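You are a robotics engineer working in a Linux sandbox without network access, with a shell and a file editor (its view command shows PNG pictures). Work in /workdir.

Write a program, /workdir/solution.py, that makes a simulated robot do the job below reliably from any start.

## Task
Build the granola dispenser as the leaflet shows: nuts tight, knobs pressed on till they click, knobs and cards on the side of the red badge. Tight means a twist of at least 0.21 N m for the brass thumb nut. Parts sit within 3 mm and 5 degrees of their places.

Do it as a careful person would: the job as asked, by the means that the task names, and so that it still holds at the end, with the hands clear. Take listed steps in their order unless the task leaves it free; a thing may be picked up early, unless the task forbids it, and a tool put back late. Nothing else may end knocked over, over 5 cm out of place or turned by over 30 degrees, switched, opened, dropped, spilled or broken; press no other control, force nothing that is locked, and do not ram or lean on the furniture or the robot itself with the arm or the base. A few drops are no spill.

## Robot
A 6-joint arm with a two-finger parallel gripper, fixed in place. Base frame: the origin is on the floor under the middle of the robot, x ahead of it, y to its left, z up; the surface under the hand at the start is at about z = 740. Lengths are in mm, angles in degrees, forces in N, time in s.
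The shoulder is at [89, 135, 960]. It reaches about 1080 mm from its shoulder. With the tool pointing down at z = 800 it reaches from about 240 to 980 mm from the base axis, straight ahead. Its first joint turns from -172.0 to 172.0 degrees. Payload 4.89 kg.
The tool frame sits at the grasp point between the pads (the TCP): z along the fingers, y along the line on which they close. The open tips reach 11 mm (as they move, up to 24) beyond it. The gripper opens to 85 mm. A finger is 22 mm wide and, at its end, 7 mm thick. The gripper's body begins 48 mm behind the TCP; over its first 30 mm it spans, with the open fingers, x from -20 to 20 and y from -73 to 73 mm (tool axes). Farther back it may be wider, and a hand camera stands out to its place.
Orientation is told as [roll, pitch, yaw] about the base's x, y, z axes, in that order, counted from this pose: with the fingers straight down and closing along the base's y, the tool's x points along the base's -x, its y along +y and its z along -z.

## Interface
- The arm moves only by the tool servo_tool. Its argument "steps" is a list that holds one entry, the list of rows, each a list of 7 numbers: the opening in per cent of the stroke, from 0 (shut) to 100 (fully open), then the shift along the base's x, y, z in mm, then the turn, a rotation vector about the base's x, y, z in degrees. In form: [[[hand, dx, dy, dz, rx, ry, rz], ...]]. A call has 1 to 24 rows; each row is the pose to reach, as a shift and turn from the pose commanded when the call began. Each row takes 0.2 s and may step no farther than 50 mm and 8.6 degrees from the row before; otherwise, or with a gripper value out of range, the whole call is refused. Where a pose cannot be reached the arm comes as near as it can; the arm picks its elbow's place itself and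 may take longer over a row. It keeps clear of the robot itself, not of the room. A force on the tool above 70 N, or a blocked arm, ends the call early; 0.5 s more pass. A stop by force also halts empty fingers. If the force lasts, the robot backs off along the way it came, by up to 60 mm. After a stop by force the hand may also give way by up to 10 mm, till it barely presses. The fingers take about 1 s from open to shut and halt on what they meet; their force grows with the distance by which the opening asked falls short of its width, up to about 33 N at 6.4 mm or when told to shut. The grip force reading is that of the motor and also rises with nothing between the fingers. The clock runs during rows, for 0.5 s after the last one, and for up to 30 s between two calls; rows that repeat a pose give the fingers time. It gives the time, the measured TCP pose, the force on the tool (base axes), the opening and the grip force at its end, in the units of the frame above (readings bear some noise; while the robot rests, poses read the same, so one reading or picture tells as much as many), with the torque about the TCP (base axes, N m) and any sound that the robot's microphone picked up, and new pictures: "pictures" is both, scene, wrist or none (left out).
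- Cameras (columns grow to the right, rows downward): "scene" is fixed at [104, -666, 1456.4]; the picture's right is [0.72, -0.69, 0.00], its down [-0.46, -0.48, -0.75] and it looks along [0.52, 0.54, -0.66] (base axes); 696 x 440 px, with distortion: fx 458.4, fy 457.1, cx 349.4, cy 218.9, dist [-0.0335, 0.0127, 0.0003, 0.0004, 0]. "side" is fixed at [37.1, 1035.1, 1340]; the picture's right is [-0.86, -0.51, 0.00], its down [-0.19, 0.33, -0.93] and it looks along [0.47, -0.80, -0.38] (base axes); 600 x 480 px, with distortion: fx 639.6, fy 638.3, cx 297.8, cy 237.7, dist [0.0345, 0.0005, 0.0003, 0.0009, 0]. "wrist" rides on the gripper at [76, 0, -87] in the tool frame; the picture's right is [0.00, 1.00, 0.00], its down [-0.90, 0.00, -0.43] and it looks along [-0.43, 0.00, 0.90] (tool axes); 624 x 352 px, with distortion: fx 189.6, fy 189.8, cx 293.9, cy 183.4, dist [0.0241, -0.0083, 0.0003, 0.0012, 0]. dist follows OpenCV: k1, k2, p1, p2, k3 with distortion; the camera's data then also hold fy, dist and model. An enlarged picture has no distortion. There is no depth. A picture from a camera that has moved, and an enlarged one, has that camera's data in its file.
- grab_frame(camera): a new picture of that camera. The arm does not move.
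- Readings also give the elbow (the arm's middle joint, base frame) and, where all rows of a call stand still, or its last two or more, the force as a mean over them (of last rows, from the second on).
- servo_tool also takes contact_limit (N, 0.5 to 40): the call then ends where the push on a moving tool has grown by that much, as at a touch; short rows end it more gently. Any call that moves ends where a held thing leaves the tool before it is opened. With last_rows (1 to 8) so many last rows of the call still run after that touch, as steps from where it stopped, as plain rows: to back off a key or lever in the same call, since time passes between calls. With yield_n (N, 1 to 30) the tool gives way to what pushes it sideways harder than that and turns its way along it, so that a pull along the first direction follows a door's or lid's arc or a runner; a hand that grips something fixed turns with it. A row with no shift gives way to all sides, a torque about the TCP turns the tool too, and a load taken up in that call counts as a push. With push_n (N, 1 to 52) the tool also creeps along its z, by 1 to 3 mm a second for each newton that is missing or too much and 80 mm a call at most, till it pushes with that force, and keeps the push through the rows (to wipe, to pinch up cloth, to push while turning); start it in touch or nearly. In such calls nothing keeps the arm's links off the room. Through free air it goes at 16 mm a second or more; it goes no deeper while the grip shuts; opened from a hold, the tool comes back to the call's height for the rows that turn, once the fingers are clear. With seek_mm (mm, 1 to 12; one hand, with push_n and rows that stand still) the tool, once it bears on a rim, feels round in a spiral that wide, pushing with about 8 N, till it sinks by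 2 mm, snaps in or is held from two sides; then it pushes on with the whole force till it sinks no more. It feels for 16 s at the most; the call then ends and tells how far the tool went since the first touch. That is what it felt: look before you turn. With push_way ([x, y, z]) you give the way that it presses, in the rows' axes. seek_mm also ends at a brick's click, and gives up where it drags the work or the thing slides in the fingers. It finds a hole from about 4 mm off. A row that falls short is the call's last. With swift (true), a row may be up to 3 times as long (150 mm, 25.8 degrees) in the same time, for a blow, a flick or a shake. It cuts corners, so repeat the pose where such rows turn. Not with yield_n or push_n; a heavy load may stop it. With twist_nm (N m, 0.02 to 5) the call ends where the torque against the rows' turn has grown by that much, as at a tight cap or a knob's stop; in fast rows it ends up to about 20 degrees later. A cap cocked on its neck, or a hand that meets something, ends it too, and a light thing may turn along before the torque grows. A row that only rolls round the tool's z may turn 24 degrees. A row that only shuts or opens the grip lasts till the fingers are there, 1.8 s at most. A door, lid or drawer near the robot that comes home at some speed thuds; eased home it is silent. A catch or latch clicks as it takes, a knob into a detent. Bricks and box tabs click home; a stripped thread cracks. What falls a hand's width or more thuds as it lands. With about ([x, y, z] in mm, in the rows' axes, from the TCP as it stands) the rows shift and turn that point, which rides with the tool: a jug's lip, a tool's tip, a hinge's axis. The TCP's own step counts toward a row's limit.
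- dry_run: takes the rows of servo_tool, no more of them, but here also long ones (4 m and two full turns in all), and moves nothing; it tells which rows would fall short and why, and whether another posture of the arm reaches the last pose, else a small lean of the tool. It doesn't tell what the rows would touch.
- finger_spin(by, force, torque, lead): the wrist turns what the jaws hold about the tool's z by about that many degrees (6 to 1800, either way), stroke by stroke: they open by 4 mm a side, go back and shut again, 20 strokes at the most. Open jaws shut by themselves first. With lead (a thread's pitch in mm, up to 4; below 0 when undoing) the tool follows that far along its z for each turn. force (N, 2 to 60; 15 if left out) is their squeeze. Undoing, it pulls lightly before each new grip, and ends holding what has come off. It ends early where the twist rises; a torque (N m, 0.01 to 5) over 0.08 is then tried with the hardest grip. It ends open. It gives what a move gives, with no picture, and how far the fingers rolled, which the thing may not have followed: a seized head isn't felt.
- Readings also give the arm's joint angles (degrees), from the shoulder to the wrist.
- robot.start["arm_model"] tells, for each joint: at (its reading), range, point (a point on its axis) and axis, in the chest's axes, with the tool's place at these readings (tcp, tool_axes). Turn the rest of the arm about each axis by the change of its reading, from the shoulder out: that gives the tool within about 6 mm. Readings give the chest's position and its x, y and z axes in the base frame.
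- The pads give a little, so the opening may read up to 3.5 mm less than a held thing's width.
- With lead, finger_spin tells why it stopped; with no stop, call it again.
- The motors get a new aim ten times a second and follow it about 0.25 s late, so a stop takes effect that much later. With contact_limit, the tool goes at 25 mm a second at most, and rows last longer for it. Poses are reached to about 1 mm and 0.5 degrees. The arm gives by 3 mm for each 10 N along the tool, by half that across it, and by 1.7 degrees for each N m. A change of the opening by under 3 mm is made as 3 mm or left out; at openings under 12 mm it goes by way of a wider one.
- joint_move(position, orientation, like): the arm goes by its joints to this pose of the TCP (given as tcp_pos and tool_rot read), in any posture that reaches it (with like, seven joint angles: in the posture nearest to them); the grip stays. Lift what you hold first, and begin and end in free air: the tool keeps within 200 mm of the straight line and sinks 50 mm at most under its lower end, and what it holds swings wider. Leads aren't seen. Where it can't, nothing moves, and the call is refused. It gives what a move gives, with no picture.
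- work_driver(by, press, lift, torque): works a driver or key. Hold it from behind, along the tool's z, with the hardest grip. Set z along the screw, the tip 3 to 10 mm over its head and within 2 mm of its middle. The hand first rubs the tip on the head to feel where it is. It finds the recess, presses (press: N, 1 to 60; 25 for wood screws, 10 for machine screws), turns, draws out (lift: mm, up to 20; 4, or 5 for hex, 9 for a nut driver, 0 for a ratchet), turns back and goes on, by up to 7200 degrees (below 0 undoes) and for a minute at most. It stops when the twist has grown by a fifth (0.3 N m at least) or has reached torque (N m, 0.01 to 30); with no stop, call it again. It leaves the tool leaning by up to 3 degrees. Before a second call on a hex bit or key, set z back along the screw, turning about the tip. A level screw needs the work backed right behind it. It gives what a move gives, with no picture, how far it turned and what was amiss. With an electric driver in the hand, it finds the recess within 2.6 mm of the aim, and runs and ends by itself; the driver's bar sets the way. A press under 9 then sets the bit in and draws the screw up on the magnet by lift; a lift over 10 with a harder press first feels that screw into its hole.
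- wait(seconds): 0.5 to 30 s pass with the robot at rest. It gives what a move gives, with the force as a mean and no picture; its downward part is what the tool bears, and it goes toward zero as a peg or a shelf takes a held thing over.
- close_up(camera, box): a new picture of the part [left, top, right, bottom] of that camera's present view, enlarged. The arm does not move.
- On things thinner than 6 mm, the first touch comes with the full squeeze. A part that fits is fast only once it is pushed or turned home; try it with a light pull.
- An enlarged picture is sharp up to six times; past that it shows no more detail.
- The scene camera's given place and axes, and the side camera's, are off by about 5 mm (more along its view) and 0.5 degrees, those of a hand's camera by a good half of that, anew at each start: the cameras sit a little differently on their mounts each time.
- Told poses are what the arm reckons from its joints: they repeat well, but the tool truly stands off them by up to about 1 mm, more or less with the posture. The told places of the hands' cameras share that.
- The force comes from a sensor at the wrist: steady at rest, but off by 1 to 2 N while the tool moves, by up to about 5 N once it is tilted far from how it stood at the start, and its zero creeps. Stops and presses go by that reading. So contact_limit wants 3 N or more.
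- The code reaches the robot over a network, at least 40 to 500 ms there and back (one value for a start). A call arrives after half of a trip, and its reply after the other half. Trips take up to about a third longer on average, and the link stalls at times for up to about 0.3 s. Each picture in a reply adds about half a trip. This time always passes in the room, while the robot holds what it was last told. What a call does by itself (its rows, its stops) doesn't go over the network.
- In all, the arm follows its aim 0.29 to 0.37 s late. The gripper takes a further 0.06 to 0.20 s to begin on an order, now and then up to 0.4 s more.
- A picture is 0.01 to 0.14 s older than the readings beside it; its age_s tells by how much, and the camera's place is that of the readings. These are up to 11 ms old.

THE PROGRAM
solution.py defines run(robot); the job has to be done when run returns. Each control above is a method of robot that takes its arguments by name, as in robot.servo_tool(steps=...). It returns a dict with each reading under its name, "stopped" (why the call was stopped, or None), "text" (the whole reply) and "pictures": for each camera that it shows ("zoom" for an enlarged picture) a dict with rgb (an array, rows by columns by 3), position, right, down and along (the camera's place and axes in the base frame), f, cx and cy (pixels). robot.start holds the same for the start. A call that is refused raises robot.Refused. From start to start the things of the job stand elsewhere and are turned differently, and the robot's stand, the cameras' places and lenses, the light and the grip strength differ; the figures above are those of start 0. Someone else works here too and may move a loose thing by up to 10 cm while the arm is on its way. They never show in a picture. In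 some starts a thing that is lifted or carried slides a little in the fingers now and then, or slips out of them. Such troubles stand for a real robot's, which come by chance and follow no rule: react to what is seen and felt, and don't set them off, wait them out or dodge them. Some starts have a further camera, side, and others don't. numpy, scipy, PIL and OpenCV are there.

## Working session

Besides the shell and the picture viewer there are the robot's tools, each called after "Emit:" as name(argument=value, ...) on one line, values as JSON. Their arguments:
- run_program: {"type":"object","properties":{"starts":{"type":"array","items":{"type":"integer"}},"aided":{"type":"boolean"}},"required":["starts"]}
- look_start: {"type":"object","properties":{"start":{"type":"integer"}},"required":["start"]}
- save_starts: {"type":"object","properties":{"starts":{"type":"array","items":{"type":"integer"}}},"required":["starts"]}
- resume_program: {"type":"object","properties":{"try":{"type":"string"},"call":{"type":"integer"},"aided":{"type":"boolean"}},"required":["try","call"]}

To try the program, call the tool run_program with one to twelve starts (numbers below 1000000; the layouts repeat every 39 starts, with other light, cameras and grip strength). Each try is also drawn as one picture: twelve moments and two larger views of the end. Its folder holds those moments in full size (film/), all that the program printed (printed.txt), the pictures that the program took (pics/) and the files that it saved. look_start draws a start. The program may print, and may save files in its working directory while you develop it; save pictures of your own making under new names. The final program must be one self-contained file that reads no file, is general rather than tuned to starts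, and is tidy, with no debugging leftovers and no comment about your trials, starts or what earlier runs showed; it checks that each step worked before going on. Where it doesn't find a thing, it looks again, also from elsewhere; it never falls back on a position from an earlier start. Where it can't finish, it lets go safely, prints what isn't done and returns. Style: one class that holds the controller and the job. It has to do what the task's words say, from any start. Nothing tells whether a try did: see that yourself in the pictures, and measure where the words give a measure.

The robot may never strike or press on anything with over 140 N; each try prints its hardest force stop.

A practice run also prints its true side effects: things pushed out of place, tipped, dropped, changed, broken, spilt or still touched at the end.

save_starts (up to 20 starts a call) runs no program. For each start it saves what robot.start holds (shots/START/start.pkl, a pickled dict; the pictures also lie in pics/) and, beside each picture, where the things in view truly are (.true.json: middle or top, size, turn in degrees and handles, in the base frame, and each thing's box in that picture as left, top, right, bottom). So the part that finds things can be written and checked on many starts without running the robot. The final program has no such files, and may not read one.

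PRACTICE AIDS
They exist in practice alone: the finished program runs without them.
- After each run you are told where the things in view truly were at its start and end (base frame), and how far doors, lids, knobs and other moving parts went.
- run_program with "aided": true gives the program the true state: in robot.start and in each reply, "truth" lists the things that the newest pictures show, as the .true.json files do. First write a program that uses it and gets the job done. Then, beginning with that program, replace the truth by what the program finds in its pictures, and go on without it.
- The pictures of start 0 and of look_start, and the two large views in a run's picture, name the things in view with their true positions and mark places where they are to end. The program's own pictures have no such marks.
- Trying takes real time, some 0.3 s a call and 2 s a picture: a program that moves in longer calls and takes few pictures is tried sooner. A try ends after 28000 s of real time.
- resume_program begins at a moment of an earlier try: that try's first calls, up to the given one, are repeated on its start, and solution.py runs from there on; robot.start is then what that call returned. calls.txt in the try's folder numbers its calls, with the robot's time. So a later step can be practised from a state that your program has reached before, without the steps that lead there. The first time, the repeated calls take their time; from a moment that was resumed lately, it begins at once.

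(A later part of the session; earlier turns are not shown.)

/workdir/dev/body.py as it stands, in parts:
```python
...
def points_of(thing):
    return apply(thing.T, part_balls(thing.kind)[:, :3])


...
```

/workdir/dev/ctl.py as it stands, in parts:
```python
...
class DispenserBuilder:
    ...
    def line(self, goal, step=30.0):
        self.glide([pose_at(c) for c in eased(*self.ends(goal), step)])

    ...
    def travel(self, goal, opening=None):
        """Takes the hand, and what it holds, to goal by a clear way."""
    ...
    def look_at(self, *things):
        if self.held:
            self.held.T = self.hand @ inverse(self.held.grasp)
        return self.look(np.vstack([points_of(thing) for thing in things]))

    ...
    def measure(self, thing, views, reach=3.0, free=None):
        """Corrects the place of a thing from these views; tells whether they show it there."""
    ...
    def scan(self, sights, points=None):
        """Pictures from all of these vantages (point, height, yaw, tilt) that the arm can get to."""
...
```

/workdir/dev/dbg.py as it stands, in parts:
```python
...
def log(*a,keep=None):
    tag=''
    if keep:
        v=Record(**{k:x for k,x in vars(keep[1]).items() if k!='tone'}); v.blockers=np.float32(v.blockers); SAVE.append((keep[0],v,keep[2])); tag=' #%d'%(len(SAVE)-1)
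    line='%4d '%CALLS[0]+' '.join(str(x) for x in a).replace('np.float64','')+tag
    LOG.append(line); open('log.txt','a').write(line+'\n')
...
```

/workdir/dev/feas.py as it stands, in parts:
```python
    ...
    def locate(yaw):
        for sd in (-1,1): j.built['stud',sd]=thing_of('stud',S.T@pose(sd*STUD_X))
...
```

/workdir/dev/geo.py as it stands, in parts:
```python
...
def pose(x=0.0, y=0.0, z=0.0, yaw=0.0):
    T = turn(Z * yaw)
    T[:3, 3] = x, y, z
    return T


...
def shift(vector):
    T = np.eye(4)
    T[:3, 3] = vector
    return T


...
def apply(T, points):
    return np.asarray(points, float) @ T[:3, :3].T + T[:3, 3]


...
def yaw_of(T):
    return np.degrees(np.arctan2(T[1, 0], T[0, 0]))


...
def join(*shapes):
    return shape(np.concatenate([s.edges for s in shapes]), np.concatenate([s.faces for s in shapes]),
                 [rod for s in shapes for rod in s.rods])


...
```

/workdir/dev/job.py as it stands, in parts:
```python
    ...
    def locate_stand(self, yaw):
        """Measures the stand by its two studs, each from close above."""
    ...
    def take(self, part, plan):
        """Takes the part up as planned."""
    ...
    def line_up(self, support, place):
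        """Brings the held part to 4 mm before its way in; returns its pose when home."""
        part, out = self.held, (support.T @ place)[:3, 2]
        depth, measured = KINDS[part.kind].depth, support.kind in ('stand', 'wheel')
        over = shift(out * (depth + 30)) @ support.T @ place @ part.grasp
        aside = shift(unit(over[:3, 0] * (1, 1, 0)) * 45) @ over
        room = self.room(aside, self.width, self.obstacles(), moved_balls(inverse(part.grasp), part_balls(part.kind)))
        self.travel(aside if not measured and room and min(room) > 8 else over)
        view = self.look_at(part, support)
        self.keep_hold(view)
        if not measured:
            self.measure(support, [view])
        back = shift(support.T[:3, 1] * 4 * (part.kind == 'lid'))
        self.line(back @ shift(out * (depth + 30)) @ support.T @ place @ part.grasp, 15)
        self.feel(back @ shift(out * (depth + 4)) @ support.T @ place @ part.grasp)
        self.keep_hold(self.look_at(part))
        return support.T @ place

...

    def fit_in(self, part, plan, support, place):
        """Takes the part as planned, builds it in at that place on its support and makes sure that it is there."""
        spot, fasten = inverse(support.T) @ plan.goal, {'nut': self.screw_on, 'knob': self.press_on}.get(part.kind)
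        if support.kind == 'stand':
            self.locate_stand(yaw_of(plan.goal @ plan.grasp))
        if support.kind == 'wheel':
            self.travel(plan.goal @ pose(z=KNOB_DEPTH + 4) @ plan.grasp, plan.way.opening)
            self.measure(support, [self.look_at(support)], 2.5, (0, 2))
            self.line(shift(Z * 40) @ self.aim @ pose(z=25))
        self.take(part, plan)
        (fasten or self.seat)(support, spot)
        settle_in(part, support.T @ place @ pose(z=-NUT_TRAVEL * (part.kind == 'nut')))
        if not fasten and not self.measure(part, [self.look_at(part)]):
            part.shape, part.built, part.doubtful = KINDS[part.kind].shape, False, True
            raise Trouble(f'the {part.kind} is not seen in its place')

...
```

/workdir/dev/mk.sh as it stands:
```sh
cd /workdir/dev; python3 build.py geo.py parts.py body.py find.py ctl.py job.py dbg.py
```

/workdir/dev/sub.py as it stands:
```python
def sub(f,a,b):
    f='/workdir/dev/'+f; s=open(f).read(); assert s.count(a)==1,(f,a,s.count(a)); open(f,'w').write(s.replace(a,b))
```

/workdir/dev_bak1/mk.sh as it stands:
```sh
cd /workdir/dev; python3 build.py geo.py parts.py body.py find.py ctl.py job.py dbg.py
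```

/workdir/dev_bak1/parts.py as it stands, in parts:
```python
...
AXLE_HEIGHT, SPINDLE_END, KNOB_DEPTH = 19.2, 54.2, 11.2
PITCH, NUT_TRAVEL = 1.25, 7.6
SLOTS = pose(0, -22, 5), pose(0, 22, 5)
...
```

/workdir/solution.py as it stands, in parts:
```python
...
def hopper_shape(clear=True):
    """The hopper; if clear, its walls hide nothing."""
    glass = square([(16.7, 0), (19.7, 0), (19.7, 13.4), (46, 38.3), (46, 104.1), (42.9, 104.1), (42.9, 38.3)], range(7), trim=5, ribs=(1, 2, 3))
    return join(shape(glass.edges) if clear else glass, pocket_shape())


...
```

```bash
cd /workdir/dev; python3 an.py 037 420; grep -n "checkpoint lid" /workdir/runs/037_start17/log.txt; awk '/checkpoint lid -1/{f=1} f' /workdir/runs/037_start17/log.txt | grep -v "stop touch" | sed 's/  */ /g; s/\[ /[/g; s/ \]/]/g' | head -42 | cut -c1-130
```

```text
037_start1 calls 550 The dispenser is built. | wheel-1@266 hand 0.43#79; wheel1@288 hand 0.42#91; wheel1@288 hand 0.44#92; seal-1@364 housing 0.45#131; seal1@386 housing 0.47#139; card-1 probes6; card1 probes3
037_start10 calls 569 The dispenser is built. | seal1@387 housing 0.47#135; hopper-1 probes4; hopper1@430 hopper 0.14#146; 
   hopper1@430 hopper could not be picked up; s280@442 hopper(931,-352,792)t1 0.37/0.60/10.5; s30@450 hopper(931,-353,792)t0 0.50/0.60/42.6#147; hopper1@464 hand 0.44#152; hopper1@464 hand 0.36#153; hopper1@464 hand 0.36#154; hopper1@464 hand 0.44#155; hopper1@464 hand 0.44#156; lid-1@531 hopper 0.37#181; lid1 probes3
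037_start12 calls 727 The dispenser is built. | nut1@141 nut 0.11#26; 
   nut1@143 nut could not be picked up; s280@155 nut(681,503,748)t2 0.71/0.63/9.6; s30@163 nut(682,503,747)t2 0.80/0.98/14.1#27; 
   chute1@225 chute slipped out of the fingers; s280@237 chute(651,-272,757)t0 0.64/0.99/23.8; s30@245 chute(651,-272,757)t0 0.79/1.00/46.4#47; chute1@259 hand 0.41#52; seal-1@423 hand 0.38#126; seal-1@423 hand 0.41#127; seal-1@423 hand 0.42#128; seal-1@423 hand 0.31
037_start14 calls 561 The dispenser is built. | lid-1 probes12
037_start15 calls 570 The dispenser is built. | hopper-1 probes3; @425 take hopper 30>30 t0 c6; @444 take hopper 15>15 t0 c11; card1 probes4
037_start16 calls 566 The dispenser is built. | seal-1@368 housing 0.49#127; @377 take seal 45>45 t0 c26; @516 take lid 45>45 t0 c25; lid1 probes8
037_start17 calls 1508 Not done: left lid, right lid. | @142 take nut 15>15 t0 c20; @162 take nut 0>0 t0 c1; knob-1 probes6; knob1 probes12; seal-1@442 housing 0.42#106; card-1 probes3; 
   lid-1@665 lid does not go in; lid-1@688 hopper 0.31#173; lid-1@717 hopper 0.34#176; lid-1@744 hopper 0.35#183; 
   lid-1@769 lid does not go in; lid-1@792 hopper 0.33#200; lid-1@821 hopper 0.33#203; lid-1@854 hopper 0.30#210; 
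   lid-1@881 lid does not go in; lid-1@904 hopper 0.33#227;
037_start8 calls 667 The dispenser is built. | 
   chute-1@185 chute slipped out of the fingers; s280@197 chute(512,24,767)t75 0.44/0.16/3.7; s30@215 chute(781,132,769)t64 0.64/0.99/21.7#38; @215 take chute 15>49 t30 c32; s280@248 chute(606,-1,758)t0 0.62/0.99/29.1; s30@256 chute(606,-1,758)t0 0.82/1.00/48.9#44; @256 take chute 0>0 t0 c2; card-1 probes3; card1 probes3; 
   lid-1@601 lid slipped out of the fingers; s280@613 lid(806,274,754)t0 0.88/0.97/43.8; s30@6
313: 571 checkpoint lid -1
 571 checkpoint lid -1
 571 TAKE lid [699.37 -463.82 739.72] r[0. 0. 8.13] lean 0 -> 0 to tilt 0 [602.26 -153.84] cost 4.4 width 23.8 t 1407.8
 574 measure lid moved [1.3 -0.08 0.] r[0. 0. 0.02] 0.89 #153
 577 measure lid moved [0.2 -0.42 0.] r[0. 0. -0.08] 0.76 #154
 580 grip 23.6 25.8 [0.4 -0.7 0.7]
 581 measure lid moved [0.5 0.46 0.] r[0. 0. 0.14] 0.85 #155
 581 grasp off plan [0.67 -0.48 0.33] r[0.03 -0.08 -0.47]
 581 in hand [0.05 -0. -0.11] r[0. 0.03 -0.02] 0.86 #156
 586 in hand [-0.06 0.01 0.15] r[-0. 0.04 -0.03] 0.85 #157
 586 measure hopper moved [0.35 1.65 0.] r[0. 0. -0.04] 0.58 #158
 589 in hand [-0. 0.04 0.09] r[0. 0. -0.01] 0.85 #159
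 591 short [-0.44 -0.62 7.94] [-0.2 -0.1 0.5]
 594 short [0.35 -0.19 7.94] [0.3 -0.4 1.]
 597 short [0.46 1.11 7.74] [0.2 -0.3 1.]
 600 short [-0.72 0.17 7.54] [0.3 -0.4 0.7]
 603 short [-1.22 0.37 7.44] [0.4 -0.1 0.8]
 606 short [-0.67 -1.04 7.54] [0.4 0.4 1.3]
 609 short [0.91 -1.29 7.54] [0.4 0.6 0.2]
 613 in hand [-0.02 -0.05 0.04] r[-0. 0.79 -0.28] 0.8 #160
 613 measure hopper moved [-0.02 0.79 0.] r[0. 0. -0.54] 0.63 #161
 616 in hand [-0. 0.01 0.06] r[0. -0. -0.01] 0.81 #162
 618 short [-0.19 0.08 7.94] [0.5 -0.2 0.6]
 621 short [2.01 -0.02 7.74] [0.1 -0.4 1.8]
 624 short [1.01 1.18 7.84] [-0.1 0.1 1.8]
 627 short [-1.49 1.58 7.74] [-0.2 -0.2 0.5]
 630 short [-2.49 -0.42 7.84] [0.2 -0.1 0.6]
 633 short [-1.55 -2.18 8.54] [0.2 -0.5 1.1]
 636 short [0.95 -2.67 8.24] [0.6 0. 0.3]
 640 in hand [0.01 -0.02 -0.06] r[0. 0.06 -0.19] 0.82 #163
 640 measure hopper moved [0.15 1.01 0.] r[0. 0. 0.29] 0.61 #164
 643 in hand [0.03 0.02 0.02] r[0. -0. -0.02] 0.82 #165
 645 short [-0.57 -0.79 7.71] [0.9 -0. 0.6]
 648 short [1.07 -0.22 7.71] [-0.4 0.7 0.6]
 651 short [0.48 0.78 7.81] [-0.4 0.1 1.3]
 654 short [-0.88 0.82 7.71] [0.8 -0.1 1.]
 657 short [-1.86 0. 7.61] [-0.1 -0.2 0.4]
 660 short [-1.01 -1.64 8.21] [-0.1 0.6 1.4]
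 663 short [0.96 -1.29 7.71] [0. 0.1 0.7]
 665 TROUBLE the lid does not go in
 666 in hand [0. -0. 0.07] r[0. 0.29 -0.22] 0.82 #166
 669 in hand [0.12 -0.05 -0.25] r[-0. -0.02 0.07] 0.79 #167
 674 TAKE lid [600.31 -389.96 739.72] r[0. 0. -30.11] lean 0 -> 0 to tilt 0 [598.8 -153.37] cost 0.9 width 23.8 t 1560.3
```

```bash
cd /workdir/dev; cat sh2.py | head -30; awk '/checkpoint hopper -1/{f=1} /checkpoint lid -1/{f=0} f' /workdir/runs/037_start17/log.txt | grep "hopper\|card" | sed 's/  */ /g; s/\[ /[/g; s/ \]/]/g' | cut -c1-130; python3 sh2.py 2 0.8 037s17:158,161,164,173
```

```text
import sys,pickle,glob
from body import *; from draw import *; from mont import mont
ims=[];lab=[]
for a in sys.argv[3:]:
    d,idx=a.split(':'); S=pickle.load(open(glob.glob('/workdir/runs/%s/save.pkl'%d.replace('s','_start'))[0],'rb'))
    for i in eval('['+idx+']'): ims.append(overlay(S[i][1],[(S[i][0],S[i][2])])); lab.append('%s #%d'%(d,i))
mont(ims,int(sys.argv[1]),labels=lab,scale=float(sys.argv[2]))
 473 checkpoint hopper -1
 473 TAKE hopper [544.21 -310.1 739.72] r[0. 0. 70.67] lean 0 -> 0 to tilt 0 [604.26 -152.23] cost 1.3 width 3 t 1219.7
 476 measure hopper moved [0.46 1.02 0.] r[0. 0. 0.03] 0.62 #117
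 479 measure hopper moved [0.07 -0.1 0.] r[0. 0. -0.01] 0.57 #118
 483 measure hopper moved [0.47 0.14 0.] r[0. 0. 0.78] 0.52 #119
 496 measure hopper moved [0.13 0.25 0.] r[0. 0. -0.02] 0.51 #128
 496 checkpoint hopper 1
 496 TAKE hopper [520.8 113.74 739.72] r[0. 0. 96.3] lean 0 -> 0 to tilt 0 [604.13 -47.3] cost 0.4 width 3 t 1260.6
 498 measure hopper moved [0.43 -2.95 0.] r[0. 0. 0.45] 0.59 #129
 501 measure hopper moved [-0.15 -0.21 0.] r[0. 0. 0.08] 0.56 #130
 505 measure hopper moved [0.63 -0.27 0.] r[0. 0. 0.17] 0.6 #131
 519 measure hopper moved [-0.43 -0.24 0.] r[0. 0. 0.] 0.5 #140
 519 checkpoint card -1
 519 TAKE card [837.73 302.01 744.72] r[0. 0. 76.24] lean 0 -> 0 to tilt 0 [651.57 -152.05] cost 3.6 width 3 t 1303.3
 528 measure card moved [0. -0.44 0.] r[0. 0. 0.] 0.78 #143
 533 measure hopper moved [-1.42 1.02 0.] r[0. 0. 0.06] 0.4 #145
 548 measure card moved [-0.44 -1.27 0.] r[0. 0. 0.17] 0.91 #146
 548 checkpoint card 1
 548 TAKE card [795.53 311.96 744.72] r[0. 0. 76.05] lean 0 -> 0 to tilt 0 [651.95 -48.21] cost 3.4 width 3 t 1358.8
 558 measure card moved [0. 0.61 0.] r[0. 0. 0.] 0.79 #149
 562 measure hopper moved [-0.23 1.19 0.] r[0. 0. -0.1] 0.48 #151
 571 measure card moved [0.74 -0.16 0.] r[0. 0. 0.4] 0.9 #152
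```

View /tmp/a.png

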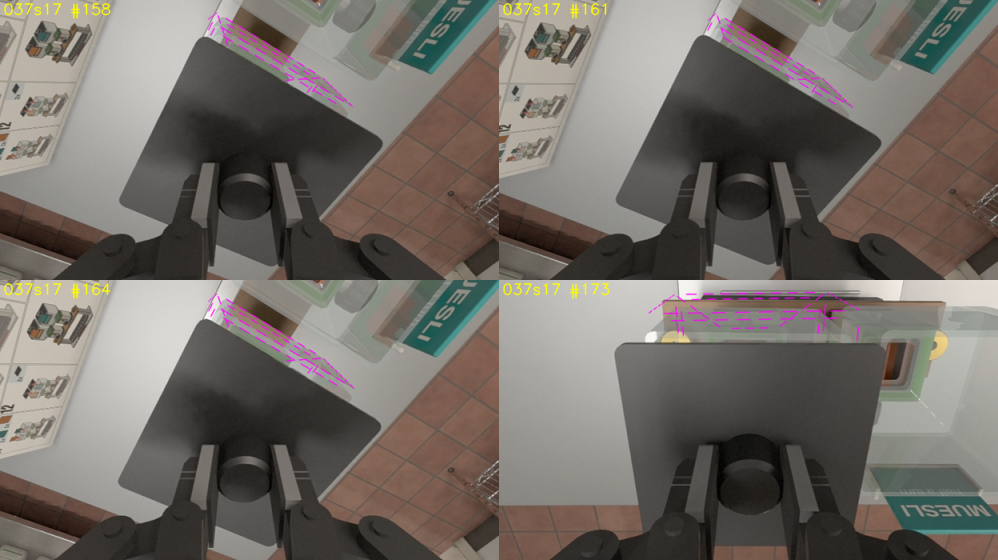

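```bash
cd /workdir/runs && python3 - <<'E'
import glob,re,numpy as np
np.set_printoptions(precision=1,suppress=True)
def nums(s): return [float(x) for x in re.findall(r'-?\d+\.\d*(?:e-?\d+)?',s)]
for d in sorted(glob.glob('02[7-9]_*')+glob.glob('030_*')+glob.glob('037_*')):
    try: L=open(d+'/log.txt').read().split('\n')
    except: continue
    on=False; out=[]
    for l in L:
        if ' TAKE lid' in l: on=True; ms=[]; sh=[]
        if not on: continue
        if 'measure hopper' in l: n=nums(l); ms.append((n[0],n[1],n[5],n[6]))
        if ' short ' in l: sh.append(nums(l))
        if 'TROUBLE' in l: on=False
        if 'measure lid' in l and sh:
            n=nums(l); on=False
            out.append('hop %s n%d at(%.1f,%.1f) lid(%.1f,%.1f,%.1f)'%(' '.join('(%.1f,%.1f,%.1f|%.2f)'%m for m in ms),len(sh),sh[-1][0],sh[-1][1],n[0],n[1],n[5]))
    if out: print(d[:3]+d[9:],' || '.join(out))
E
```

```text
02911 hop (0.2,-0.6,-0.2|0.45) n1 at(0.1,0.0) lid(0.4,-0.1,-0.1) || hop (-2.0,2.9,-0.1|0.59) n2 at(1.8,-0.1) lid(1.7,-0.6,-0.0)
0297 hop (-0.2,2.9,0.3|0.56) n6 at(-0.5,-1.8) lid(-0.2,-1.7,-0.1) || hop (-3.3,-3.4,-0.2|0.48) (3.0,2.1,0.0|0.60) n10 at(-0.2,-0.1) lid(-0.1,0.1,0.2)
0298 hop (-1.5,-0.6,0.3|0.47) n2 at(1.3,-0.3) lid(1.0,-0.5,0.2) || hop (0.1,0.4,0.4|0.50) n1 at(0.2,-0.3) lid(0.3,-1.0,0.3)
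03011 hop (0.4,-0.9,-0.6|0.46) n1 at(0.1,0.6) lid(0.1,0.2,0.1) || hop (2.5,-0.4,0.1|0.55) n1 at(-0.2,0.1) lid(-0.0,-0.5,-0.1)
03013 hop (-0.5,3.0,-0.1|0.43) (0.4,-3.0,-0.1|0.49) n8 at(0.2,0.1) lid(0.1,0.7,-0.3) || hop (-1.2,-0.2,-0.0|0.41) n1 at(-0.1,-0.1) lid(0.0,0.7,0.4)
0306 hop (-0.3,0.1,0.2|0.56) n1 at(-0.3,-0.1) lid(0.9,0.8,-0.0) || hop (-0.2,-0.3,0.0|0.47) n1 at(-0.2,-0.3) lid(0.6,0.3,-0.3)
0307 hop (0.4,0.0,0.1|0.46) (0.1,-0.1,0.6|0.45) (0.3,-2.8,-0.1|0.48) n16 at(0.3,-0.2) lid(0.5,0.4,0.4) || hop (-1.1,-0.1,-0.1|0.46) n1 at(0.1,-0.2) lid(-0.2,0.6,0.1)
0371 hop (-0.3,-0.1,-0.2|0.39) n1 at(0.1,0.2) lid(-0.5,0.1,-0.4) || hop (-0.1,0.2,-0.1|0.44) n1 at(0.5,-0.2) lid(-0.3,0.9,0.1)
03710 hop (0.4,-0.4,-0.1|0.37) n1 at(0.2,0.3) lid(-0.3,0.8,-0.3) || hop (1.4,-0.4,0.8|0.49) n3 at(0.8,2.0) lid(0.3,1.0,0.1)
03712 hop (0.0,0.1,0.1|0.41) n1 at(0.4,-0.1) lid(0.1,0.7,0.3) || hop (-0.3,-0.3,0.2|0.46) n1 at(0.0,-0.5) lid(0.7,0.5,0.1)
03714 hop (0.1,1.9,-0.3|0.46) (0.2,0.3,0.5|0.46) n12 at(-0.6,2.4) lid(0.3,-1.4,-0.6) || hop (-0.4,-0.3,0.0|0.44) n1 at(0.3,-0.6) lid(0.2,0.8,0.3)
03715 hop (0.8,-0.1,-0.5|0.47) n1 at(-0.2,0.4) lid(-0.1,0.5,-0.1) || hop (1.3,0.1,0.1|0.54) n2 at(1.1,0.1) lid(-0.6,0.4,-0.2)
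03716 hop (0.6,-0.3,-0.1|0.48) n1 at(0.4,0.3) lid(0.0,0.3,-0.1) || hop (-0.3,1.8,-0.1|0.49) (-0.1,-0.2,-0.2|0.48) n8 at(0.0,0.5) lid(0.4,0.6,0.1)
0378 hop (-0.0,-0.4,-0.1|0.39) n1 at(0.2,-0.1) lid(-0.1,0.5,-0.5) || hop (-0.2,-0.0,-0.9|0.47) n1 at(-0.1,-0.1) lid(-0.0,0.6,0.4)
```

```bash
cd /workdir/dev && cat body.py
```

```text
from parts import *


# ---------------------------------------------------------------- the arm and the hand
# The hand's frame sits at the TCP with z against the fingers, y along their closing and the camera toward -x.

def tip_reach(width):
    """How far the finger tips reach beyond the TCP at this opening."""
    return min(np.sqrt(57 ** 2 - (width / 2 - 5.6) ** 2) - 32.5, 24.2)


@functools.lru_cache(16)
def hand_balls(width):
    """Balls (x, y, z, radius with margin) round the hand; the first 24 are the pads."""
    tip, half = -tip_reach(width), width / 2
    knuckle = 54 + width * 0.11
    pads = [(x, s * (half + y), tip + z, 0.5) for s in (-1, 1) for x in (-11, 0, 11) for y, z in ((0, 0), (7, 0), (12, 8), (0, 14))]
    rest = [(x, s * y, z, r) for s in (-1, 1) for x in (-5, 5) for y, z, r in (
        (half + 7, tip + 18, 8), (half + 7, tip + 30, 9), (half + 17, tip + 46, 13), (half / 2 + 5, tip + 58, 15),
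        ((half + 17 + knuckle) / 2, (tip + 108) / 2, 15), (knuckle, 66, 16), (knuckle - 6, 84, 16))]
    rest += [(0, y, 68, 24) for y in (-14, 14)] + [(0, 0, z, 43) for z in (112, 145)]
    rest += [(-80, 0, 98, 25), (-55, 0, 114, 14), (43, 0, 90, 23), (43, 0, 110, 23)]
    return np.array(pads + rest, float)


def hand_faces(width):
    """Faces of the fingers, which hide things from the hand's camera."""
    tip, half = -tip_reach(width), width / 2
    blocks = [block(xs, (s * ys[0], s * ys[1]), zs) for s in (-1, 1) for xs, ys, zs in (
        ((-12, 12), (half - 1, half + 8), (tip - 1, tip + 8)), ((-12, 12), (half - 1, half + 15), (tip + 6, 60)),
        ((-12, 12), (half + 10, half + 38), (tip + 42, 80)), ((-20, 20), (max(half - 13, 0), half + 12), (42, 80)))]
    return join(*blocks, block((-20, 20), (-73, 73), (53, 80))).faces


def arm_of(model, chest):
    """The arm's lengths and limits from the robot's own model of it."""
    point, axis = np.array(model['point']), np.array(model['axis'])
    side = axis[1]
    flat = point - np.outer((point - point[0]) @ side, side)
    return Record(root=point[0] + chest, upper=np.linalg.norm(flat[3] - flat[1]), fore=np.linalg.norm(flat[4] - flat[3]),
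                  aside=(point[6] - point[0]) @ side, fore_aside=(point[4] - point[0]) @ side,
                  wrist=(point[5] - point[6]) @ axis[5], hand=(model['tcp'] - point[5]) @ axis[6],
                  limits=np.array(model['range'])[[0, 1, 3, 4, 5, 6]])


def posture(arm, hand):
    """Joint angles and balls round the links for this pose of the hand (elbow up), or None if out of reach."""
    up = hand[:3, 2]
    centre = hand[:3, 3] + arm.hand * up - arm.root
    far = np.hypot(*centre[:2])
    if far < arm.aside + 120:
        return None
    heading = np.arctan2(centre[1], centre[0]) - np.arcsin(arm.aside / far)
    out, side = np.array([np.cos(heading), np.sin(heading), 0]), np.array([-np.sin(heading), np.cos(heading), 0])
    link = unit(np.cross(side, up))
    wrist = centre - arm.wrist * link - arm.aside * side
    cosine = (wrist @ wrist - arm.upper ** 2 - arm.fore ** 2) / (2 * arm.upper * arm.fore)
    if abs(cosine) > 0.975:
        return None
    bend = np.arccos(cosine)
    lean = np.arctan2(wrist @ out, wrist[2]) - np.arctan2(arm.fore * np.sin(bend), arm.upper + arm.fore * cosine)
    joints = np.degrees([heading, lean, bend, lean + bend + np.arctan2(link[2], link @ out), np.arccos(-side @ up),
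                         -np.arctan2(-hand[:3, 1] @ link, hand[:3, 0] @ link)])
    if (joints < arm.limits[:, 0] + 5).any() or (joints > arm.limits[:, 1] - 5).any() or abs(joints[4] - 90) > 62:
        return None
    elbow = arm.upper * (np.sin(lean) * out + np.cos(lean) * Z)
    fore = arm.fore_aside * side
    links = ((arm.aside * side + elbow / 3, arm.aside * side + elbow, 52), (arm.aside * side + elbow, elbow + fore, 64),
             (elbow + fore, wrist + fore, 54),
             (wrist + fore - 15 * side, wrist + arm.aside * side, 54), (centre - (arm.wrist + 15) * link, centre, 54),
             (centre + 15 * up, centre - 80 * up, 50))
    balls = [np.linspace((*a + arm.root, r), (*b + arm.root, r), 2 + int(np.linalg.norm(b - a) / 25)) for a, b, r in links]
    return Record(joints=joints, balls=np.vstack(balls))


def moved_balls(T, balls):
    return np.c_[apply(T, balls[:, :3]), balls[:, 3]]


@functools.cache
def part_balls(name):
    """Points over the faces of the boxes round a part."""
    points = []
    for hx, hy, foot, top, x, y in KINDS[name].boxes:
        axes = [np.linspace(a, b, 2 + int((b - a) / 22)) for a, b in ((x - hx, x + hx), (y - hy, y + hy), (foot, top))]
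        points += itertools.product(*axes)
    return np.c_[points, np.zeros(len(points))]


@functools.cache
def surface_of(name):
    """Points close together all over a part."""
    grids = []
    for a, b, c, d in (hopper_shape(clear=False) if name == 'hopper' else KINDS[name].shape).faces:
        along, across = (2 + int(np.linalg.norm(corner - a) / 5) for corner in (b, d))
        grids.append(np.linspace(np.linspace(a, b, along), np.linspace(d, c, along), across).reshape(-1, 3))
    return np.vstack(grids)


def points_of(thing):
    return apply(thing.T, part_balls(thing.kind)[:, :3])


def boxes_of(things):
    """The boxes round these things, as inverse poses and half sizes."""
    found = [(inverse(thing.T @ pose(x, y, (foot + top) / 2)), (hx, hy, (top - foot) / 2))
             for thing in things for hx, hy, foot, top, x, y in thing.boxes]
    return np.array([T for T, _ in found]), np.array([half for _, half in found])


def gaps(balls, boxes):
    """Each ball's distance from the nearest box."""
    frames, halves = boxes
    beyond = abs(balls[:, :3] @ frames[:, :3, :3].transpose(0, 2, 1) + frames[:, None, :3, 3]) - halves[:, None]
    return (np.linalg.norm(np.maximum(beyond, 0), axis=2) + np.minimum(beyond.max(2), 0)).min(0) - balls[:, 3]


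def lean_and_yaw(T):
    """The orientation as a turn about the vertical followed by a lean."""
    axis = np.cross(Z, T[:3, 2])
    lean = unit(axis) * np.degrees(np.arctan2(np.linalg.norm(axis), T[2, 2]))
    return lean, yaw_of(turn(-lean) @ T)


def coordinates(T):
    """A pose as six numbers that can be blended: place, lean about x and y, yaw."""
    lean, yaw = lean_and_yaw(T)
    return np.r_[T[:3, 3], lean[:2], yaw]


def pose_at(c):
    return shift(c[:3]) @ turn(np.r_[c[3:5], 0]) @ pose(yaw=c[5])


def eased(a, b, step):
    """Coordinates from a to b, gathering speed and losing it again, at most about step mm apart."""
    size = max(np.linalg.norm(b[:3] - a[:3]) / step, (np.linalg.norm(b[3:5] - a[3:5]) + abs(b[5] - a[5])) / 7)
    count = max(1, int(np.ceil(size + min(2, 1.5 * size))))
    speed = np.minimum(np.minimum(np.arange(count), np.arange(count)[::-1]) + 1, 3)
    return [a + (b - a) * share for share in np.cumsum(speed) / speed.sum()]


def hand_on(way, lean):
    """The hand's pose in a part's frame when it holds it this way, leaning about its closing line."""
    a = np.radians(lean)
    aside = -np.sign(lean) * 11 * np.cos(a) * min(1, abs(lean) / 35)
    return way.T @ pose(aside, 0, way.low + 11 * abs(np.sin(a))) @ turn(Y * lean) @ pose(z=tip_reach(way.width))


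def hold_of(part, way, grasp, come, cost, hover=None):
    """A hold that the hand comes to from the direction come: it looks from hover mm off, and is clear of the part at near."""
    pads = apply(part.T @ grasp, hand_balls(way.width)[:24, :3])
    near = (points_of(part) @ come).max() - (pads @ come).min() + 8
    return Record(way=way, grasp=grasp, come=come, near=near, hover=hover or near + 50, cost=way.cost + cost)


def standing_holds(part, leans):
    """The holds on a standing part, the first of these leans being the best."""
    return [hold_of(part, way, hand_on(way, lean), Z, 0.4 * abs(abs(lean) - abs(leans[0])), max(60, 125 - way.low))
            for lean in leans for way in KINDS[part.kind].grips]


def fingers_fit(name, way, grasp):
    """Whether the hand can come straight to this hold and shut without meeting the rest of the part."""
    x, y, z = apply(inverse(grasp), surface_of(name)).T
    behind = z + tip_reach(way.width) + 2
    fingers = (abs(x) < 15) & (abs(y) > way.width / 2 + 1.5) & (abs(y) < way.opening / 2 + 10 + 0.6 * behind) & (behind > 0)
    return not (fingers | (abs(x) < 24) & (z > 40)).any()


def lying_holds(part):
    """The holds on a part however it lies; the fingers close along a more or less level line."""
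    holds = []
    for way in KINDS[part.kind].pinches:
        x, y, z = (part.T @ way.T)[2, :3]
        for lean, inset, aside in itertools.product(range(-60, 61, 15), (10, 4, 0.5), (0, -way.aside, way.aside)):
            grasp = way.T @ turn(Y * (np.degrees(np.arctan2(x, z)) + lean)) @ pose(aside, 0, tip_reach(way.width) - inset)
            if abs(y) < 0.5 and fingers_fit(part.kind, way, grasp):
                cost = 25 * abs(y) + abs(lean) / 10 + (10 - inset) / 2 + abs(aside) / 3
                holds.append(hold_of(part, way, grasp, (part.T @ grasp)[:3, 2], cost))
    return holds


def seats(part, home, grasp):
    """The poses that are as good as home for the part when it is held so, each with a cost."""
    if part.kind == 'knob':
        upright = max(range(0, 360, 2), key=lambda yaw: (home @ pose(yaw=yaw) @ grasp)[2, 2])
        return [(home @ pose(yaw=upright + yaw), 0) for yaw in (0, 20, -20, 40, -40)]
    period = 180 if part.kind == 'card' and part.slot is None else KINDS[part.kind].period or 30
    return [(home @ pose(yaw=yaw), 0) for yaw in range(0, 360, period)]


def parkings(part, places, hold):
    """The poses in which this hold can set the part down on these places, each with a cost.

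    A knob is best laid on its side, as it goes on level; all else is best upright."""
    for cost, tilt in sorted((abs(abs(tilt) - 90 * (part.kind == 'knob')) / 2, tilt) for tilt in range(-150, 181, 30)):
        lie = laid(KINDS[part.kind].shape, tilt, -90 - yaw_of(hold.way.T))
        hand = lie @ hold.grasp
        if hand[2, 2] > 0.45 and apply(hand, hand_balls(hold.way.width)[:24, :3])[:, 2].min() > 0.6:
            for (rank, place), yaw in itertools.product(enumerate(places), range(0, 360, 45)):
                yield pose(*place, yaw) @ lie, cost + rank


def settle_in(part, home):
    """Notes that the part is built in; a wheel may have turned on its axle."""
    part.T, part.built = home, True
    if part.kind == 'wheel':
        part.shape = wheel_shape(whole=False)


def in_place(part, home):
    """Whether the part is in that pose, or in one that is as good."""
    off, period = inverse(home) @ part.T, KINDS[part.kind].period
    turned = abs(wrap(yaw_of(off), 180 if part.kind == 'card' else period)) if period else 0
    return np.linalg.norm(middle_of(part.shape, off) - middle_of(part.shape)) < 2.5 and max(tilt_of(off), turned) < 3.5
```

```bash
cd /workdir/runs && cat > /workdir/dev/pr.py <<'E'
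import glob,re,sys,numpy as np,collections
def nums(s): return [float(x) for x in re.findall(r'-?\d+\.\d*(?:e-?\d+)?',s)]
R=collections.defaultdict(list)
for d in sorted(sum([glob.glob('/workdir/runs/'+a+'_*') for a in sys.argv[2:]],[])):
    try: L=open(d+'/log.txt').read().split('\n')
    except: continue
    kind=None; d=d.split('/')[-1]
    def done():
        global kind
        if kind and sh: R[kind].append((len(sh),'%s %s n%d at(%.1f,%.1f)'%(d[1:3]+'s'+d[9:],' '.join('(%.1f,%.1f,%.1f|%.2f)'%m for m in ms),len(sh),sh[-1][0],sh[-1][1])))
        kind=None
    for l in L:
        if ' TAKE ' in l: done(); kind=l.split()[2]; ms=[]; sh=[]
        if not kind: continue
        m=re.search(r'measure (\w+)',l)
        if m and m[1] not in (kind,'holder','stud'): n=nums(l); ms.append((n[0],n[1],n[5],n[6]))
        if ' short ' in l: sh.append(nums(l))
        if 'TROUBLE' in l or 'checkpoint' in l: done()
    done()
for k,v in R.items():
    print(k,sorted(collections.Counter(n for n,_ in v).items()))
    if k in sys.argv[1]:
        for n,s in v:
            if n>2+(k=='knob'): print('   ',s)
E
python3 /workdir/dev/pr.py card,knob,hopper 029 030 037
```

```text
catcher [(1, 19), (2, 1)]
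bridge [(1, 17), (2, 1), (4, 2)]
nut [(1, 37)]
chute [(1, 35), (2, 1)]
housing [(1, 36)]
wheel [(1, 34), (2, 1), (3, 1)]
knob [(1, 29), (2, 1), (3, 1), (4, 2), (6, 2), (12, 1)]
    29s6  n4 at(-1.1,0.8)
    29s7  n4 at(0.3,2.2)
    30s11  n6 at(-0.2,3.0)
    37s17  n6 at(-0.5,-1.3)
    37s17  n12 at(-1.0,2.1)
seal [(1, 35)]
hopper [(1, 28), (2, 2), (3, 1), (4, 1)]
    37s10 (1.5,-0.8,-0.1|0.64) n4 at(-1.1,2.3)
    37s15 (0.8,-0.0,-0.0|0.82) n3 at(0.0,0.7)
card [(1, 17), (2, 2), (3, 6), (4, 1), (5, 1), (6, 2), (8, 1)]
    29s11 (-0.3,-2.2,0.2|0.46) n6 at(-0.1,2.3)
    29s7 (0.3,-2.5,0.0|0.48) (-0.1,2.8,0.8|0.53) n8 at(0.1,-0.1)
    30s13 (0.7,-0.3,-0.2|0.50) n5 at(-0.2,-1.4)
    30s6 (0.0,0.9,-0.0|0.46) n3 at(0.1,-0.7)
    30s6 (0.2,0.3,-0.2|0.49) n3 at(0.2,-0.7)
    37s1 (-0.0,-0.1,-0.1|0.43) n6 at(0.4,-0.4)
    37s1 (0.3,-0.1,-0.1|0.47) n3 at(-0.2,-0.3)
    37s15 (-1.1,1.1,0.1|0.50) n4 at(0.1,1.1)
    37s17 (-1.4,1.0,0.1|0.40) n3 at(0.0,-1.8)
    37s8 (-0.1,0.1,-0.5|0.47) n3 at(-0.0,-0.5)
    37s8 (-0.9,0.1,0.1|0.47) n3 at(0.3,-0.6)
lid [(1, 18), (2, 3), (3, 1), (6, 1), (8, 2), (10, 1), (12, 1), (16, 1), (21, 4), (22, 2), (23, 1), (24, 1), (25, 1), (26, 2)]
```

```bash
cd /workdir/dev && python3 - <<'E'
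from sub import sub
sub('job.py',"support.kind in ('stand', 'wheel')","support.kind in ('stand', 'wheel', 'hopper')")
sub('job.py','''        if support.kind == 'stand':
            self.locate_stand(yaw_of(plan.goal @ plan.grasp))
        if support.kind == 'wheel':
            self.travel(plan.goal @ pose(z=KNOB_DEPTH + 4) @ plan.grasp, plan.way.opening)
            self.measure(support, [self.look_at(support)], 2.5, (0, 2))
            self.line(shift(Z * 40) @ self.aim @ pose(z=25))
        self.take(part, plan)
''','''        self.locate(support, plan)
        self.take(part, plan)
''')
sub('job.py','''    def fit_in(self,''','''    def locate(self, support, plan):
        """Measures a support that is hard to see past a held part, while the hand is still empty."""
        yaw = yaw_of(plan.goal @ plan.grasp)
        if support.kind == 'stand':
            self.locate_stand(yaw)
        elif support.kind == 'hopper':
            sights = [(apply(support.T, Z * HOPPER_TOP), 150, yaw + more) for more in (-60, 60, 0)]
            self.measure(support, self.scan(sights, points_of(support)), 2.5)
        elif support.kind == 'wheel':
            self.travel(plan.goal @ pose(z=KNOB_DEPTH + 4) @ plan.grasp, plan.way.opening)
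            self.measure(support, [self.look_at(support)], 2.5, (0, 2))
            self.line(shift(Z * 40) @ self.aim @ pose(z=25))

    def fit_in(self,''')
sub('parts.py',"PITCH, NUT_TRAVEL = 1.25, 7.6","PITCH, NUT_TRAVEL, HOPPER_TOP = 1.25, 7.6, 104.1")
sub('parts.py',"(46, 104.1), (42.9, 104.1), (42.9, 38.3)], range(7), trim=5, ribs=(1, 2, 3))","(46, HOPPER_TOP), (42.9, HOPPER_TOP), (42.9, 38.3)],\n                   range(7), trim=5, ribs=(1, 2, 3))")
E
sh mk.sh; echo 037_start17/ck_card-1.pkl > RESUME
awk '/checkpoint knob -1/{f=1} /checkpoint seal -1/{f=0} f' /workdir/runs/037_start17/log.txt | grep -v "stop touch" | sed 's/  */ /g; s/\[ /[/g; s/ \]/]/g' | cut -c1-140
```

```text
 320 checkpoint knob -1
 323 measure wheel moved [-0.12 0. 1.92] r[0. 0. 0.] 0.72 #85
 324 TAKE knob [856.3 -402.76 739.72] r[0. 0. 0.] lean 45 -> 45 to tilt 90 [648.07 -152.68] cost 6.8 width 34.5 t 958.7
 327 measure knob moved [0.79 -0.04 0.] r[0. 0. 0.] 0.81 #86
 330 measure knob moved [0.71 -2.02 0.] r[0. 0. 0.] 0.77 #87
 333 grip 33.2 25.8 [2.7 -1.3 1.1]
 334 measure knob moved [0.75 -1.65 0.] r[0. 0. 0.] 0.81 #88
 334 grasp off plan [-1.3 -0.74 1.35] r[0.14 -0. 0.24]
 334 in hand [-0.7 -0.05 1.05] r[-0. -0.09 0.34] 0.81 #89
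 339 in hand [-0.2 -0.04 -0.09] r[0. 0.35 0.11] 0.89 #90
 342 in hand [-0.1 -0.03 0.43] r[0. -0.07 -0.11] 0.88 #91
 344 short [0.07 0.45 7.48] [-0.21 0.1 1.1]
 347 short [0.87 -0.15 7.69] [0.38 0.2 1.9]
 350 short [0.48 1.53 7.61] [0.19 0.7 1.3]
 353 short [-1.02 2.07 7.48] [-0.41 -0.3 1.]
 356 short [-1.12 0.87 7.48] [-0.71 -0. 1.19]
 359 short [-0.49 -1.31 -4.64] [1.09 -0. 1.11]
 360 back [0.13 -0.15 -0.22] [-1.4 2.6 0.8]
 363 checkpoint knob 1
 365 measure wheel moved [-0.26 -0. 1.59] r[0. 0. 0.] 0.69 #92
 366 TAKE knob [768.57 198.56 739.72] r[0. 0. 0.] lean 45 -> 45 to tilt 90 [647.85 -48.85] cost 7.5 width 34.5 t 1033.1
 369 measure knob moved [-1.3 1.08 0.] r[0. 0. 0.] 0.84 #93
 372 measure knob moved [-0.82 0.94 0.] r[0. 0. 0.] 0.79 #94
 375 grip 33.6 26.2 [-3. 2. 4.3]
 376 measure knob moved [-1.41 1.72 0.] r[0. 0. 0.] 0.84 #95
 376 grasp off plan [-1.27 -1.05 1.46] r[0.1 0.18 0.2]
 376 in hand [-0.81 -0.29 1.23] r[0. -0.08 0.24] 0.84 #96
 381 in hand [0.22 -0.24 -0.69] r[0. 0.34 0.1] 0.86 #97
 384 in hand [-0.18 0.05 0.53] r[-0. -0.14 0.] 0.9 #98
 386 short [-0.32 -0.27 8.38] [0.41 0.01 1.2]
 389 short [1.25 -0.41 8.14] [-0.24 0.45 1.9]
 392 short [0.67 0.88 8.44] [-0.06 -1.26 1.9]
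 394 short [0.73 -0.04 8.04] [0.01 -1.14 1.7]
 397 short [-0.37 0.17 8.24] [0.52 -0.37 2.1]
 400 short [-0.87 0.44 8.54] [-0.15 0.89 1.3]
 403 short [-0.75 -1.4 8.14] [-0.08 -1.17 1.6]
 406 short [0.54 -1.55 8.14] [-0.07 -0.85 1.8]
 410 in hand [0.19 -0.1 -0.53] r[-0. 0.16 -0.03] 0.86 #99
 413 in hand [-0.19 0.08 0.53] r[-0. -0.16 0.03] 0.89 #100
 415 short [-0.03 -0.26 8.28] [0.31 -0.01 1.3]
 418 short [2.5 0.36 8.29] [-0.33 -0.3 1.7]
 421 short [1.11 1.54 8.41] [0.08 -0.29 1.2]
 424 short [-1. 2.08 -3.6] [-0.39 0.62 1.]
 425 back [-0.07 0.26 0.01] [-1.3 3.4 0.7]
```

Emit:
resume_program(try="037_start17", call=519)

```text
start 17: the program ran to its end; ended at 1557 s after 125 calls; force stops 0; side effects: none; picture: runs/038_start17/film.png
truly, at the start (base frame, mm): crumb catcher middle [839.0, -73.0, 748.0], turned 95.0 degrees; wooden bridge middle [730.0, -109.0, 745.0], turned 89.0 degrees; dispenser chute middle [570.0, -427.0, 758.0], turned -78.0 degrees; wheel housing middle [723.0, -366.0, 770.0], turned -94.0 degrees; hopper seal middle [478.0, -535.0, 747.0], turned -94.0 degrees; clear hopper middle [547.0, -311.0, 792.0], turned 70.0 degrees; hopper lid middle [701.0, -464.0, 754.0], turned -172.0 degrees; paddle wheel middle [832.0, -292.0, 759.0], turned 76.0 degrees; orange granola card middle [838.0, 302.0, 771.0], turned 76.0 degrees; dispenser chute middle [711.0, 89.0, 758.0], turned 84.0 degrees; wheel housing middle [651.0, 212.0, 770.0], turned -41.0 degrees; hopper seal middle [712.0, 388.0, 747.0], turned -74.0 degrees; clear hopper middle [527.0, 114.0, 792.0], turned 96.0 degrees; hopper lid middle [458.0, 258.0, 754.0], turned -78.0 degrees; paddle wheel middle [811.0, 104.0, 759.0], turned 91.0 degrees; teal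 muesli card middle [795.0, 313.0, 771.0], turned 76.0 degrees
truly, at the end (base frame, mm): crumb catcher middle [605.0, -100.0, 759.0], turned 89.0 degrees; wooden bridge middle [605.0, -100.0, 843.0], turned 90.0 degrees; dispenser chute middle [604.0, -153.0, 844.0], turned -90.0 degrees; wheel housing middle [604.0, -153.0, 885.0], turned -90.0 degrees; hopper seal middle [604.0, -153.0, 917.0], turned -90.0 degrees; clear hopper middle [607.0, -153.0, 964.0], turned 90.0 degrees; hopper lid middle [603.0, -154.0, 1023.0], turned 180.0 degrees; paddle wheel middle [616.0, -154.0, 888.0], turned 90.0 degrees; orange granola card middle [652.0, -153.0, 1014.0], turned 90.0 degrees; dispenser chute middle [605.0, -48.0, 844.0], turned 0.0 degrees; wheel housing middle [604.0, -49.0, 885.0], turned -90.0 degrees; hopper seal middle [604.0, -48.0, 917.0], turned -90.0 degrees; clear hopper middle [607.0, -49.0, 964.0], turned 90.0 degrees; hopper lid middle [602.0, -49.0, 1023.0], turned -90.0 degrees; paddle wheel middle [616.0, -49.0, 888.0], turned 90.0 degrees; teal muesli card middle [651.0, -49.0, 1014.0], turned 90.0 degrees
The dispenser is built.
```

```bash
cd /workdir/dev; grep "measure hopper\|short\|TAKE\|measure lid\|measure card" /workdir/runs/038_start17/log.txt | sed 's/  */ /g; s/\[ /[/g; s/ \]/]/g' | cut -c1-100; I=$(grep "measure hopper" /workdir/runs/038_start17/log.txt | sed 's/.*#//' | tr '\n' ',' ); python3 sh2.py 2 0.8 038s17:$I
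```

```text
 526 measure hopper moved [-0.78 0.35 0.] r[0. 0. -0.15] 0.4 #0
 526 TAKE card [837.73 302.01 744.72] r[0. 0. 76.24] lean 0 -> 0 to tilt 0 [651.57 -152.05] cost 3.6
 535 measure card moved [0. -0.3 0.] r[0. 0. 0.] 0.78 #3
 545 short [0.15 -0.35 28.5] [-0.6 0.6 0.1]
 548 short [-0.35 0.36 28.6] [-0.7 0.3 1.7]
 551 short [-0.26 -1.25 0.8] [-0.4 -0.3 0.3]
 555 measure card moved [-0.34 -1.2 0.] r[0. 0. 0.84] 0.88 #5
 561 measure hopper moved [0.03 0.98 0.] r[0. 0. 0.09] 0.41 #6
 561 TAKE card [795.49 311.67 744.72] r[0. 0. 76.02] lean 0 -> 0 to tilt 0 [651.95 -48.21] cost 3.4 
 570 measure card moved [-0. 0.44 0.] r[0. 0. 0.] 0.79 #9
 579 short [0.16 0.14 1.] [-0.1 -0.2 1.3]
 583 measure card moved [0.53 0.43 0.] r[0. 0. 0.22] 0.85 #11
 590 measure hopper moved [-0.12 -0.28 0.] r[0. 0. -0.05] 0.41 #12
 590 TAKE lid [699.37 -463.82 739.72] r[0. 0. 8.13] lean 0 -> 0 to tilt 0 [602.92 -153.18] cost 4.4 
 592 measure lid moved [1.2 -0.13 0.] r[0. 0. 0.02] 0.89 #13
 595 measure lid moved [0.3 -0.26 0.] r[0. 0. -0.07] 0.77 #14
 599 measure lid moved [0.41 0.21 0.] r[0. 0. 0.15] 0.86 #15
 609 short [-0.08 -0.15 1.16] [1.1 0.8 0.8]
 613 measure lid moved [-0.24 0.06 0.] r[0. 0. -0.14] 0.82 #19
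 620 measure hopper moved [-0.15 -0.13 0.] r[0. 0. -0.22] 0.42 #20
 620 TAKE lid [456.41 257.75 739.72] r[0. 0. 12.86] lean 0 -> 0 to tilt 0 [602.67 -48.37] cost 0.5 w
 622 measure lid moved [1.49 0.5 0.] r[0. 0. -0.29] 0.89 #21
 625 measure lid moved [0.29 0.03 0.] r[0. 0. 0.1] 0.8 #22
 629 measure lid moved [-0.13 0.67 0.] r[0. 0. -0.06] 0.8 #23
 639 short [-0.1 0.1 0.89] [-0.4 -0.2 0.]
 643 measure lid moved [-0.18 -0.02 0.] r[0. 0. 0.12] 0.71 #27
```

View /tmp/a.png

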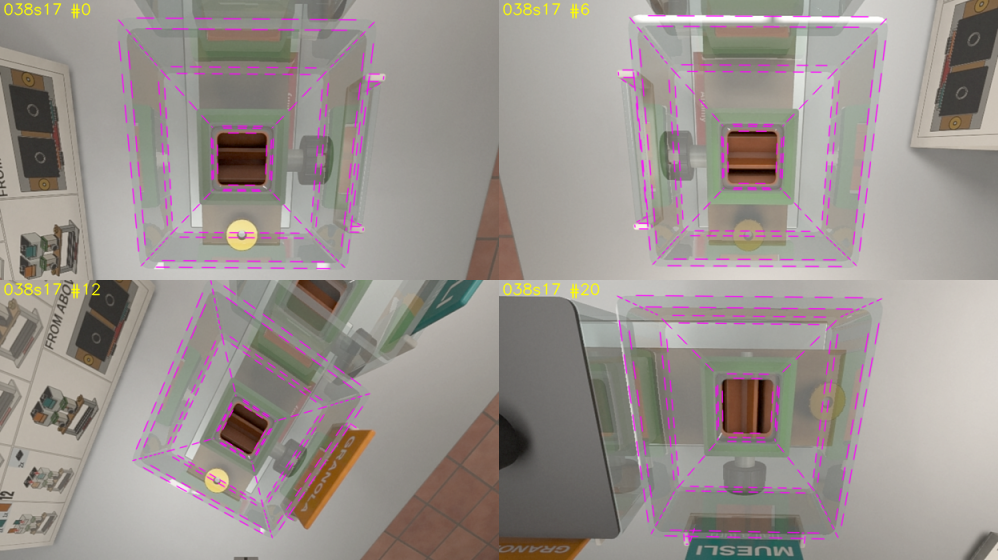

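```bash
cd /workdir/dev; grep -n "^def " geo.py | tr '\n' ' ' | cut -c1-1500; echo; sed -n '/^def square/,/^def /p;/^def fit(/,/^def calibration/p' geo.py
```

```text
14:def pose(x=0.0, y=0.0, z=0.0, yaw=0.0): 20:def turn(rotvec, about=(0.0, 0.0, 0.0)): 27:def shift(vector): 33:def inverse(T): 40:def apply(T, points): 44:def rotvec_of(T): 48:def yaw_of(T): 52:def tilt_of(T): 56:def apart(A, B): 61:def wrap(angle, period=360.0): 65:def unit(v): 69:def twisted(T, twist): 76:def shape(edges=(), faces=(), rods=()): 82:def join(*shapes): 87:def placed(s, T): 91:def both(s): 96:def lofted(rings, marked, trim=0.0, ribs=()): 104:def square(profile, marked=(), longer=0.0, trim=3.0, ribs=()): 111:def lathe(profile, marked=(), outlined=(), sides=20): 121:def block(xs, ys, zs, marked=(), trim=1.0): 127:def lines(*edges): 131:def corners_of(s, T=np.eye(4)): 135:def middle_of(s, T=np.eye(4)): 140:def laid(s, tilt, spin=0): 146:def skin_of(s, count=120): 154:def hidden(points, eye, faces): 171:def visible_pieces(s, eye, blockers=None, length=10.0): 193:def view_of(picture): 205:def project(view, points): 219:def inside(view, pixels, border=2): 223:def sample(image, pixels): 231:def edge_evidence(s, T, view, reach, length=10.0): 268:def twist_rates(evidence, T): 274:def stacked(found): 282:def agreement(evidence, moved, blur): 290:def settle(evidence, rates, start, spread, blurs): 304:def fit(s, T, views, reach=3.0, free=FLAT, swing=3.0): 336:def fit_lying(s, T, views, reach=3.0, free=FLAT, swing=3.0): 343:def proof(s, T, views): 349:def calibration(s, T, views): 

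def square(profile, marked=(), longer=0.0, trim=3.0, ribs=()):
    """A profile of (half width, height) swept round a rectangle; edges run round it at the marked
    corners of the profile, and up it along the stretches named in ribs."""
    return lofted([[(sx * (r + longer), sy * r, z) for sx, sy in ((1, 1), (-1, 1), (-1, -1), (1, -1))]
                   for r, z in profile], marked, trim, ribs)


def lathe(profile, marked=(), outlined=(), sides=20):
def fit(s, T, views, reach=3.0, free=FLAT, swing=3.0):
    """The pose near T (within about reach mm and swing degrees, in the free ways) that suits the views best.

    Returns the pose and the share of the visible edges that the pictures bear out."""
    free, score = list(free), 0.0
    radius = np.linalg.norm(s.edges[..., :2], axis=-1).max()
    while True:
        limits = np.array([reach] * 3 + [swing] * 3)[free]
        scope = reach + (np.radians(swing) * radius * 0.7 if max(free) > 2 else 0)
        found = [e for e in (edge_evidence(s, T, v, 1.2 * scope + 0.5) for v in views) if e]
        if sum(len(e.points) for e in found) < 4:
            return T, 0.0
        evidence = stacked(found)
        rates = twist_rates(evidence, T)[:, free]
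        last = reach <= 1.0
        count = {1: 81, 2: 13, 3: 7}.get(len(free), 5)
        blur = max(0.4, scope / max(5, count - 2))
        if last or len(free) > 4:
            x, score = settle(evidence, rates, 0 * limits, limits * 3, (blur * 1.5, blur, 0.3 if last else blur / 2))
        else:
            grid = np.array(list(itertools.product(np.linspace(-1, 1, count), repeat=len(free)))) * limits
            totals = agreement(evidence, grid @ rates.T, blur)[0] @ evidence.weight
            x, score = max((settle(evidence, rates, grid[i], limits * 3, (blur, blur / 2, 0.3))
                            for i in np.argsort(-totals)[:6]), key=lambda result: result[1])
        twist = np.zeros(6)
        twist[free] = x
        T = twisted(T, twist)
        if last:
            return T, score
        reach, swing = (1.0, min(swing, np.degrees(1 / radius))) if reach <= 4 else (reach / 3, swing / 2.5)


def fit_lying(s, T, views, reach=3.0, free=FLAT, swing=3.0):
    """As fit, but in level axes through the shape's middle."""
    frame = shift(middle_of(s, T))
    moved, score = fit(placed(s, inverse(frame) @ T), frame, views, reach, free, swing)
    return moved @ inverse(frame) @ T, score


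def proof(s, T, views):
    """How much of the shape's edge the views bear out in this pose, less a part of what they don't."""
    found = [e for e in (edge_evidence(s, T, view, 1.5) for view in views) if e]
    return sum((agreement(e, np.zeros(len(e.points)), 0.35)[0] - 0.3) @ e.weight for e in found) / len(views)


def calibration(s, T, views):
```

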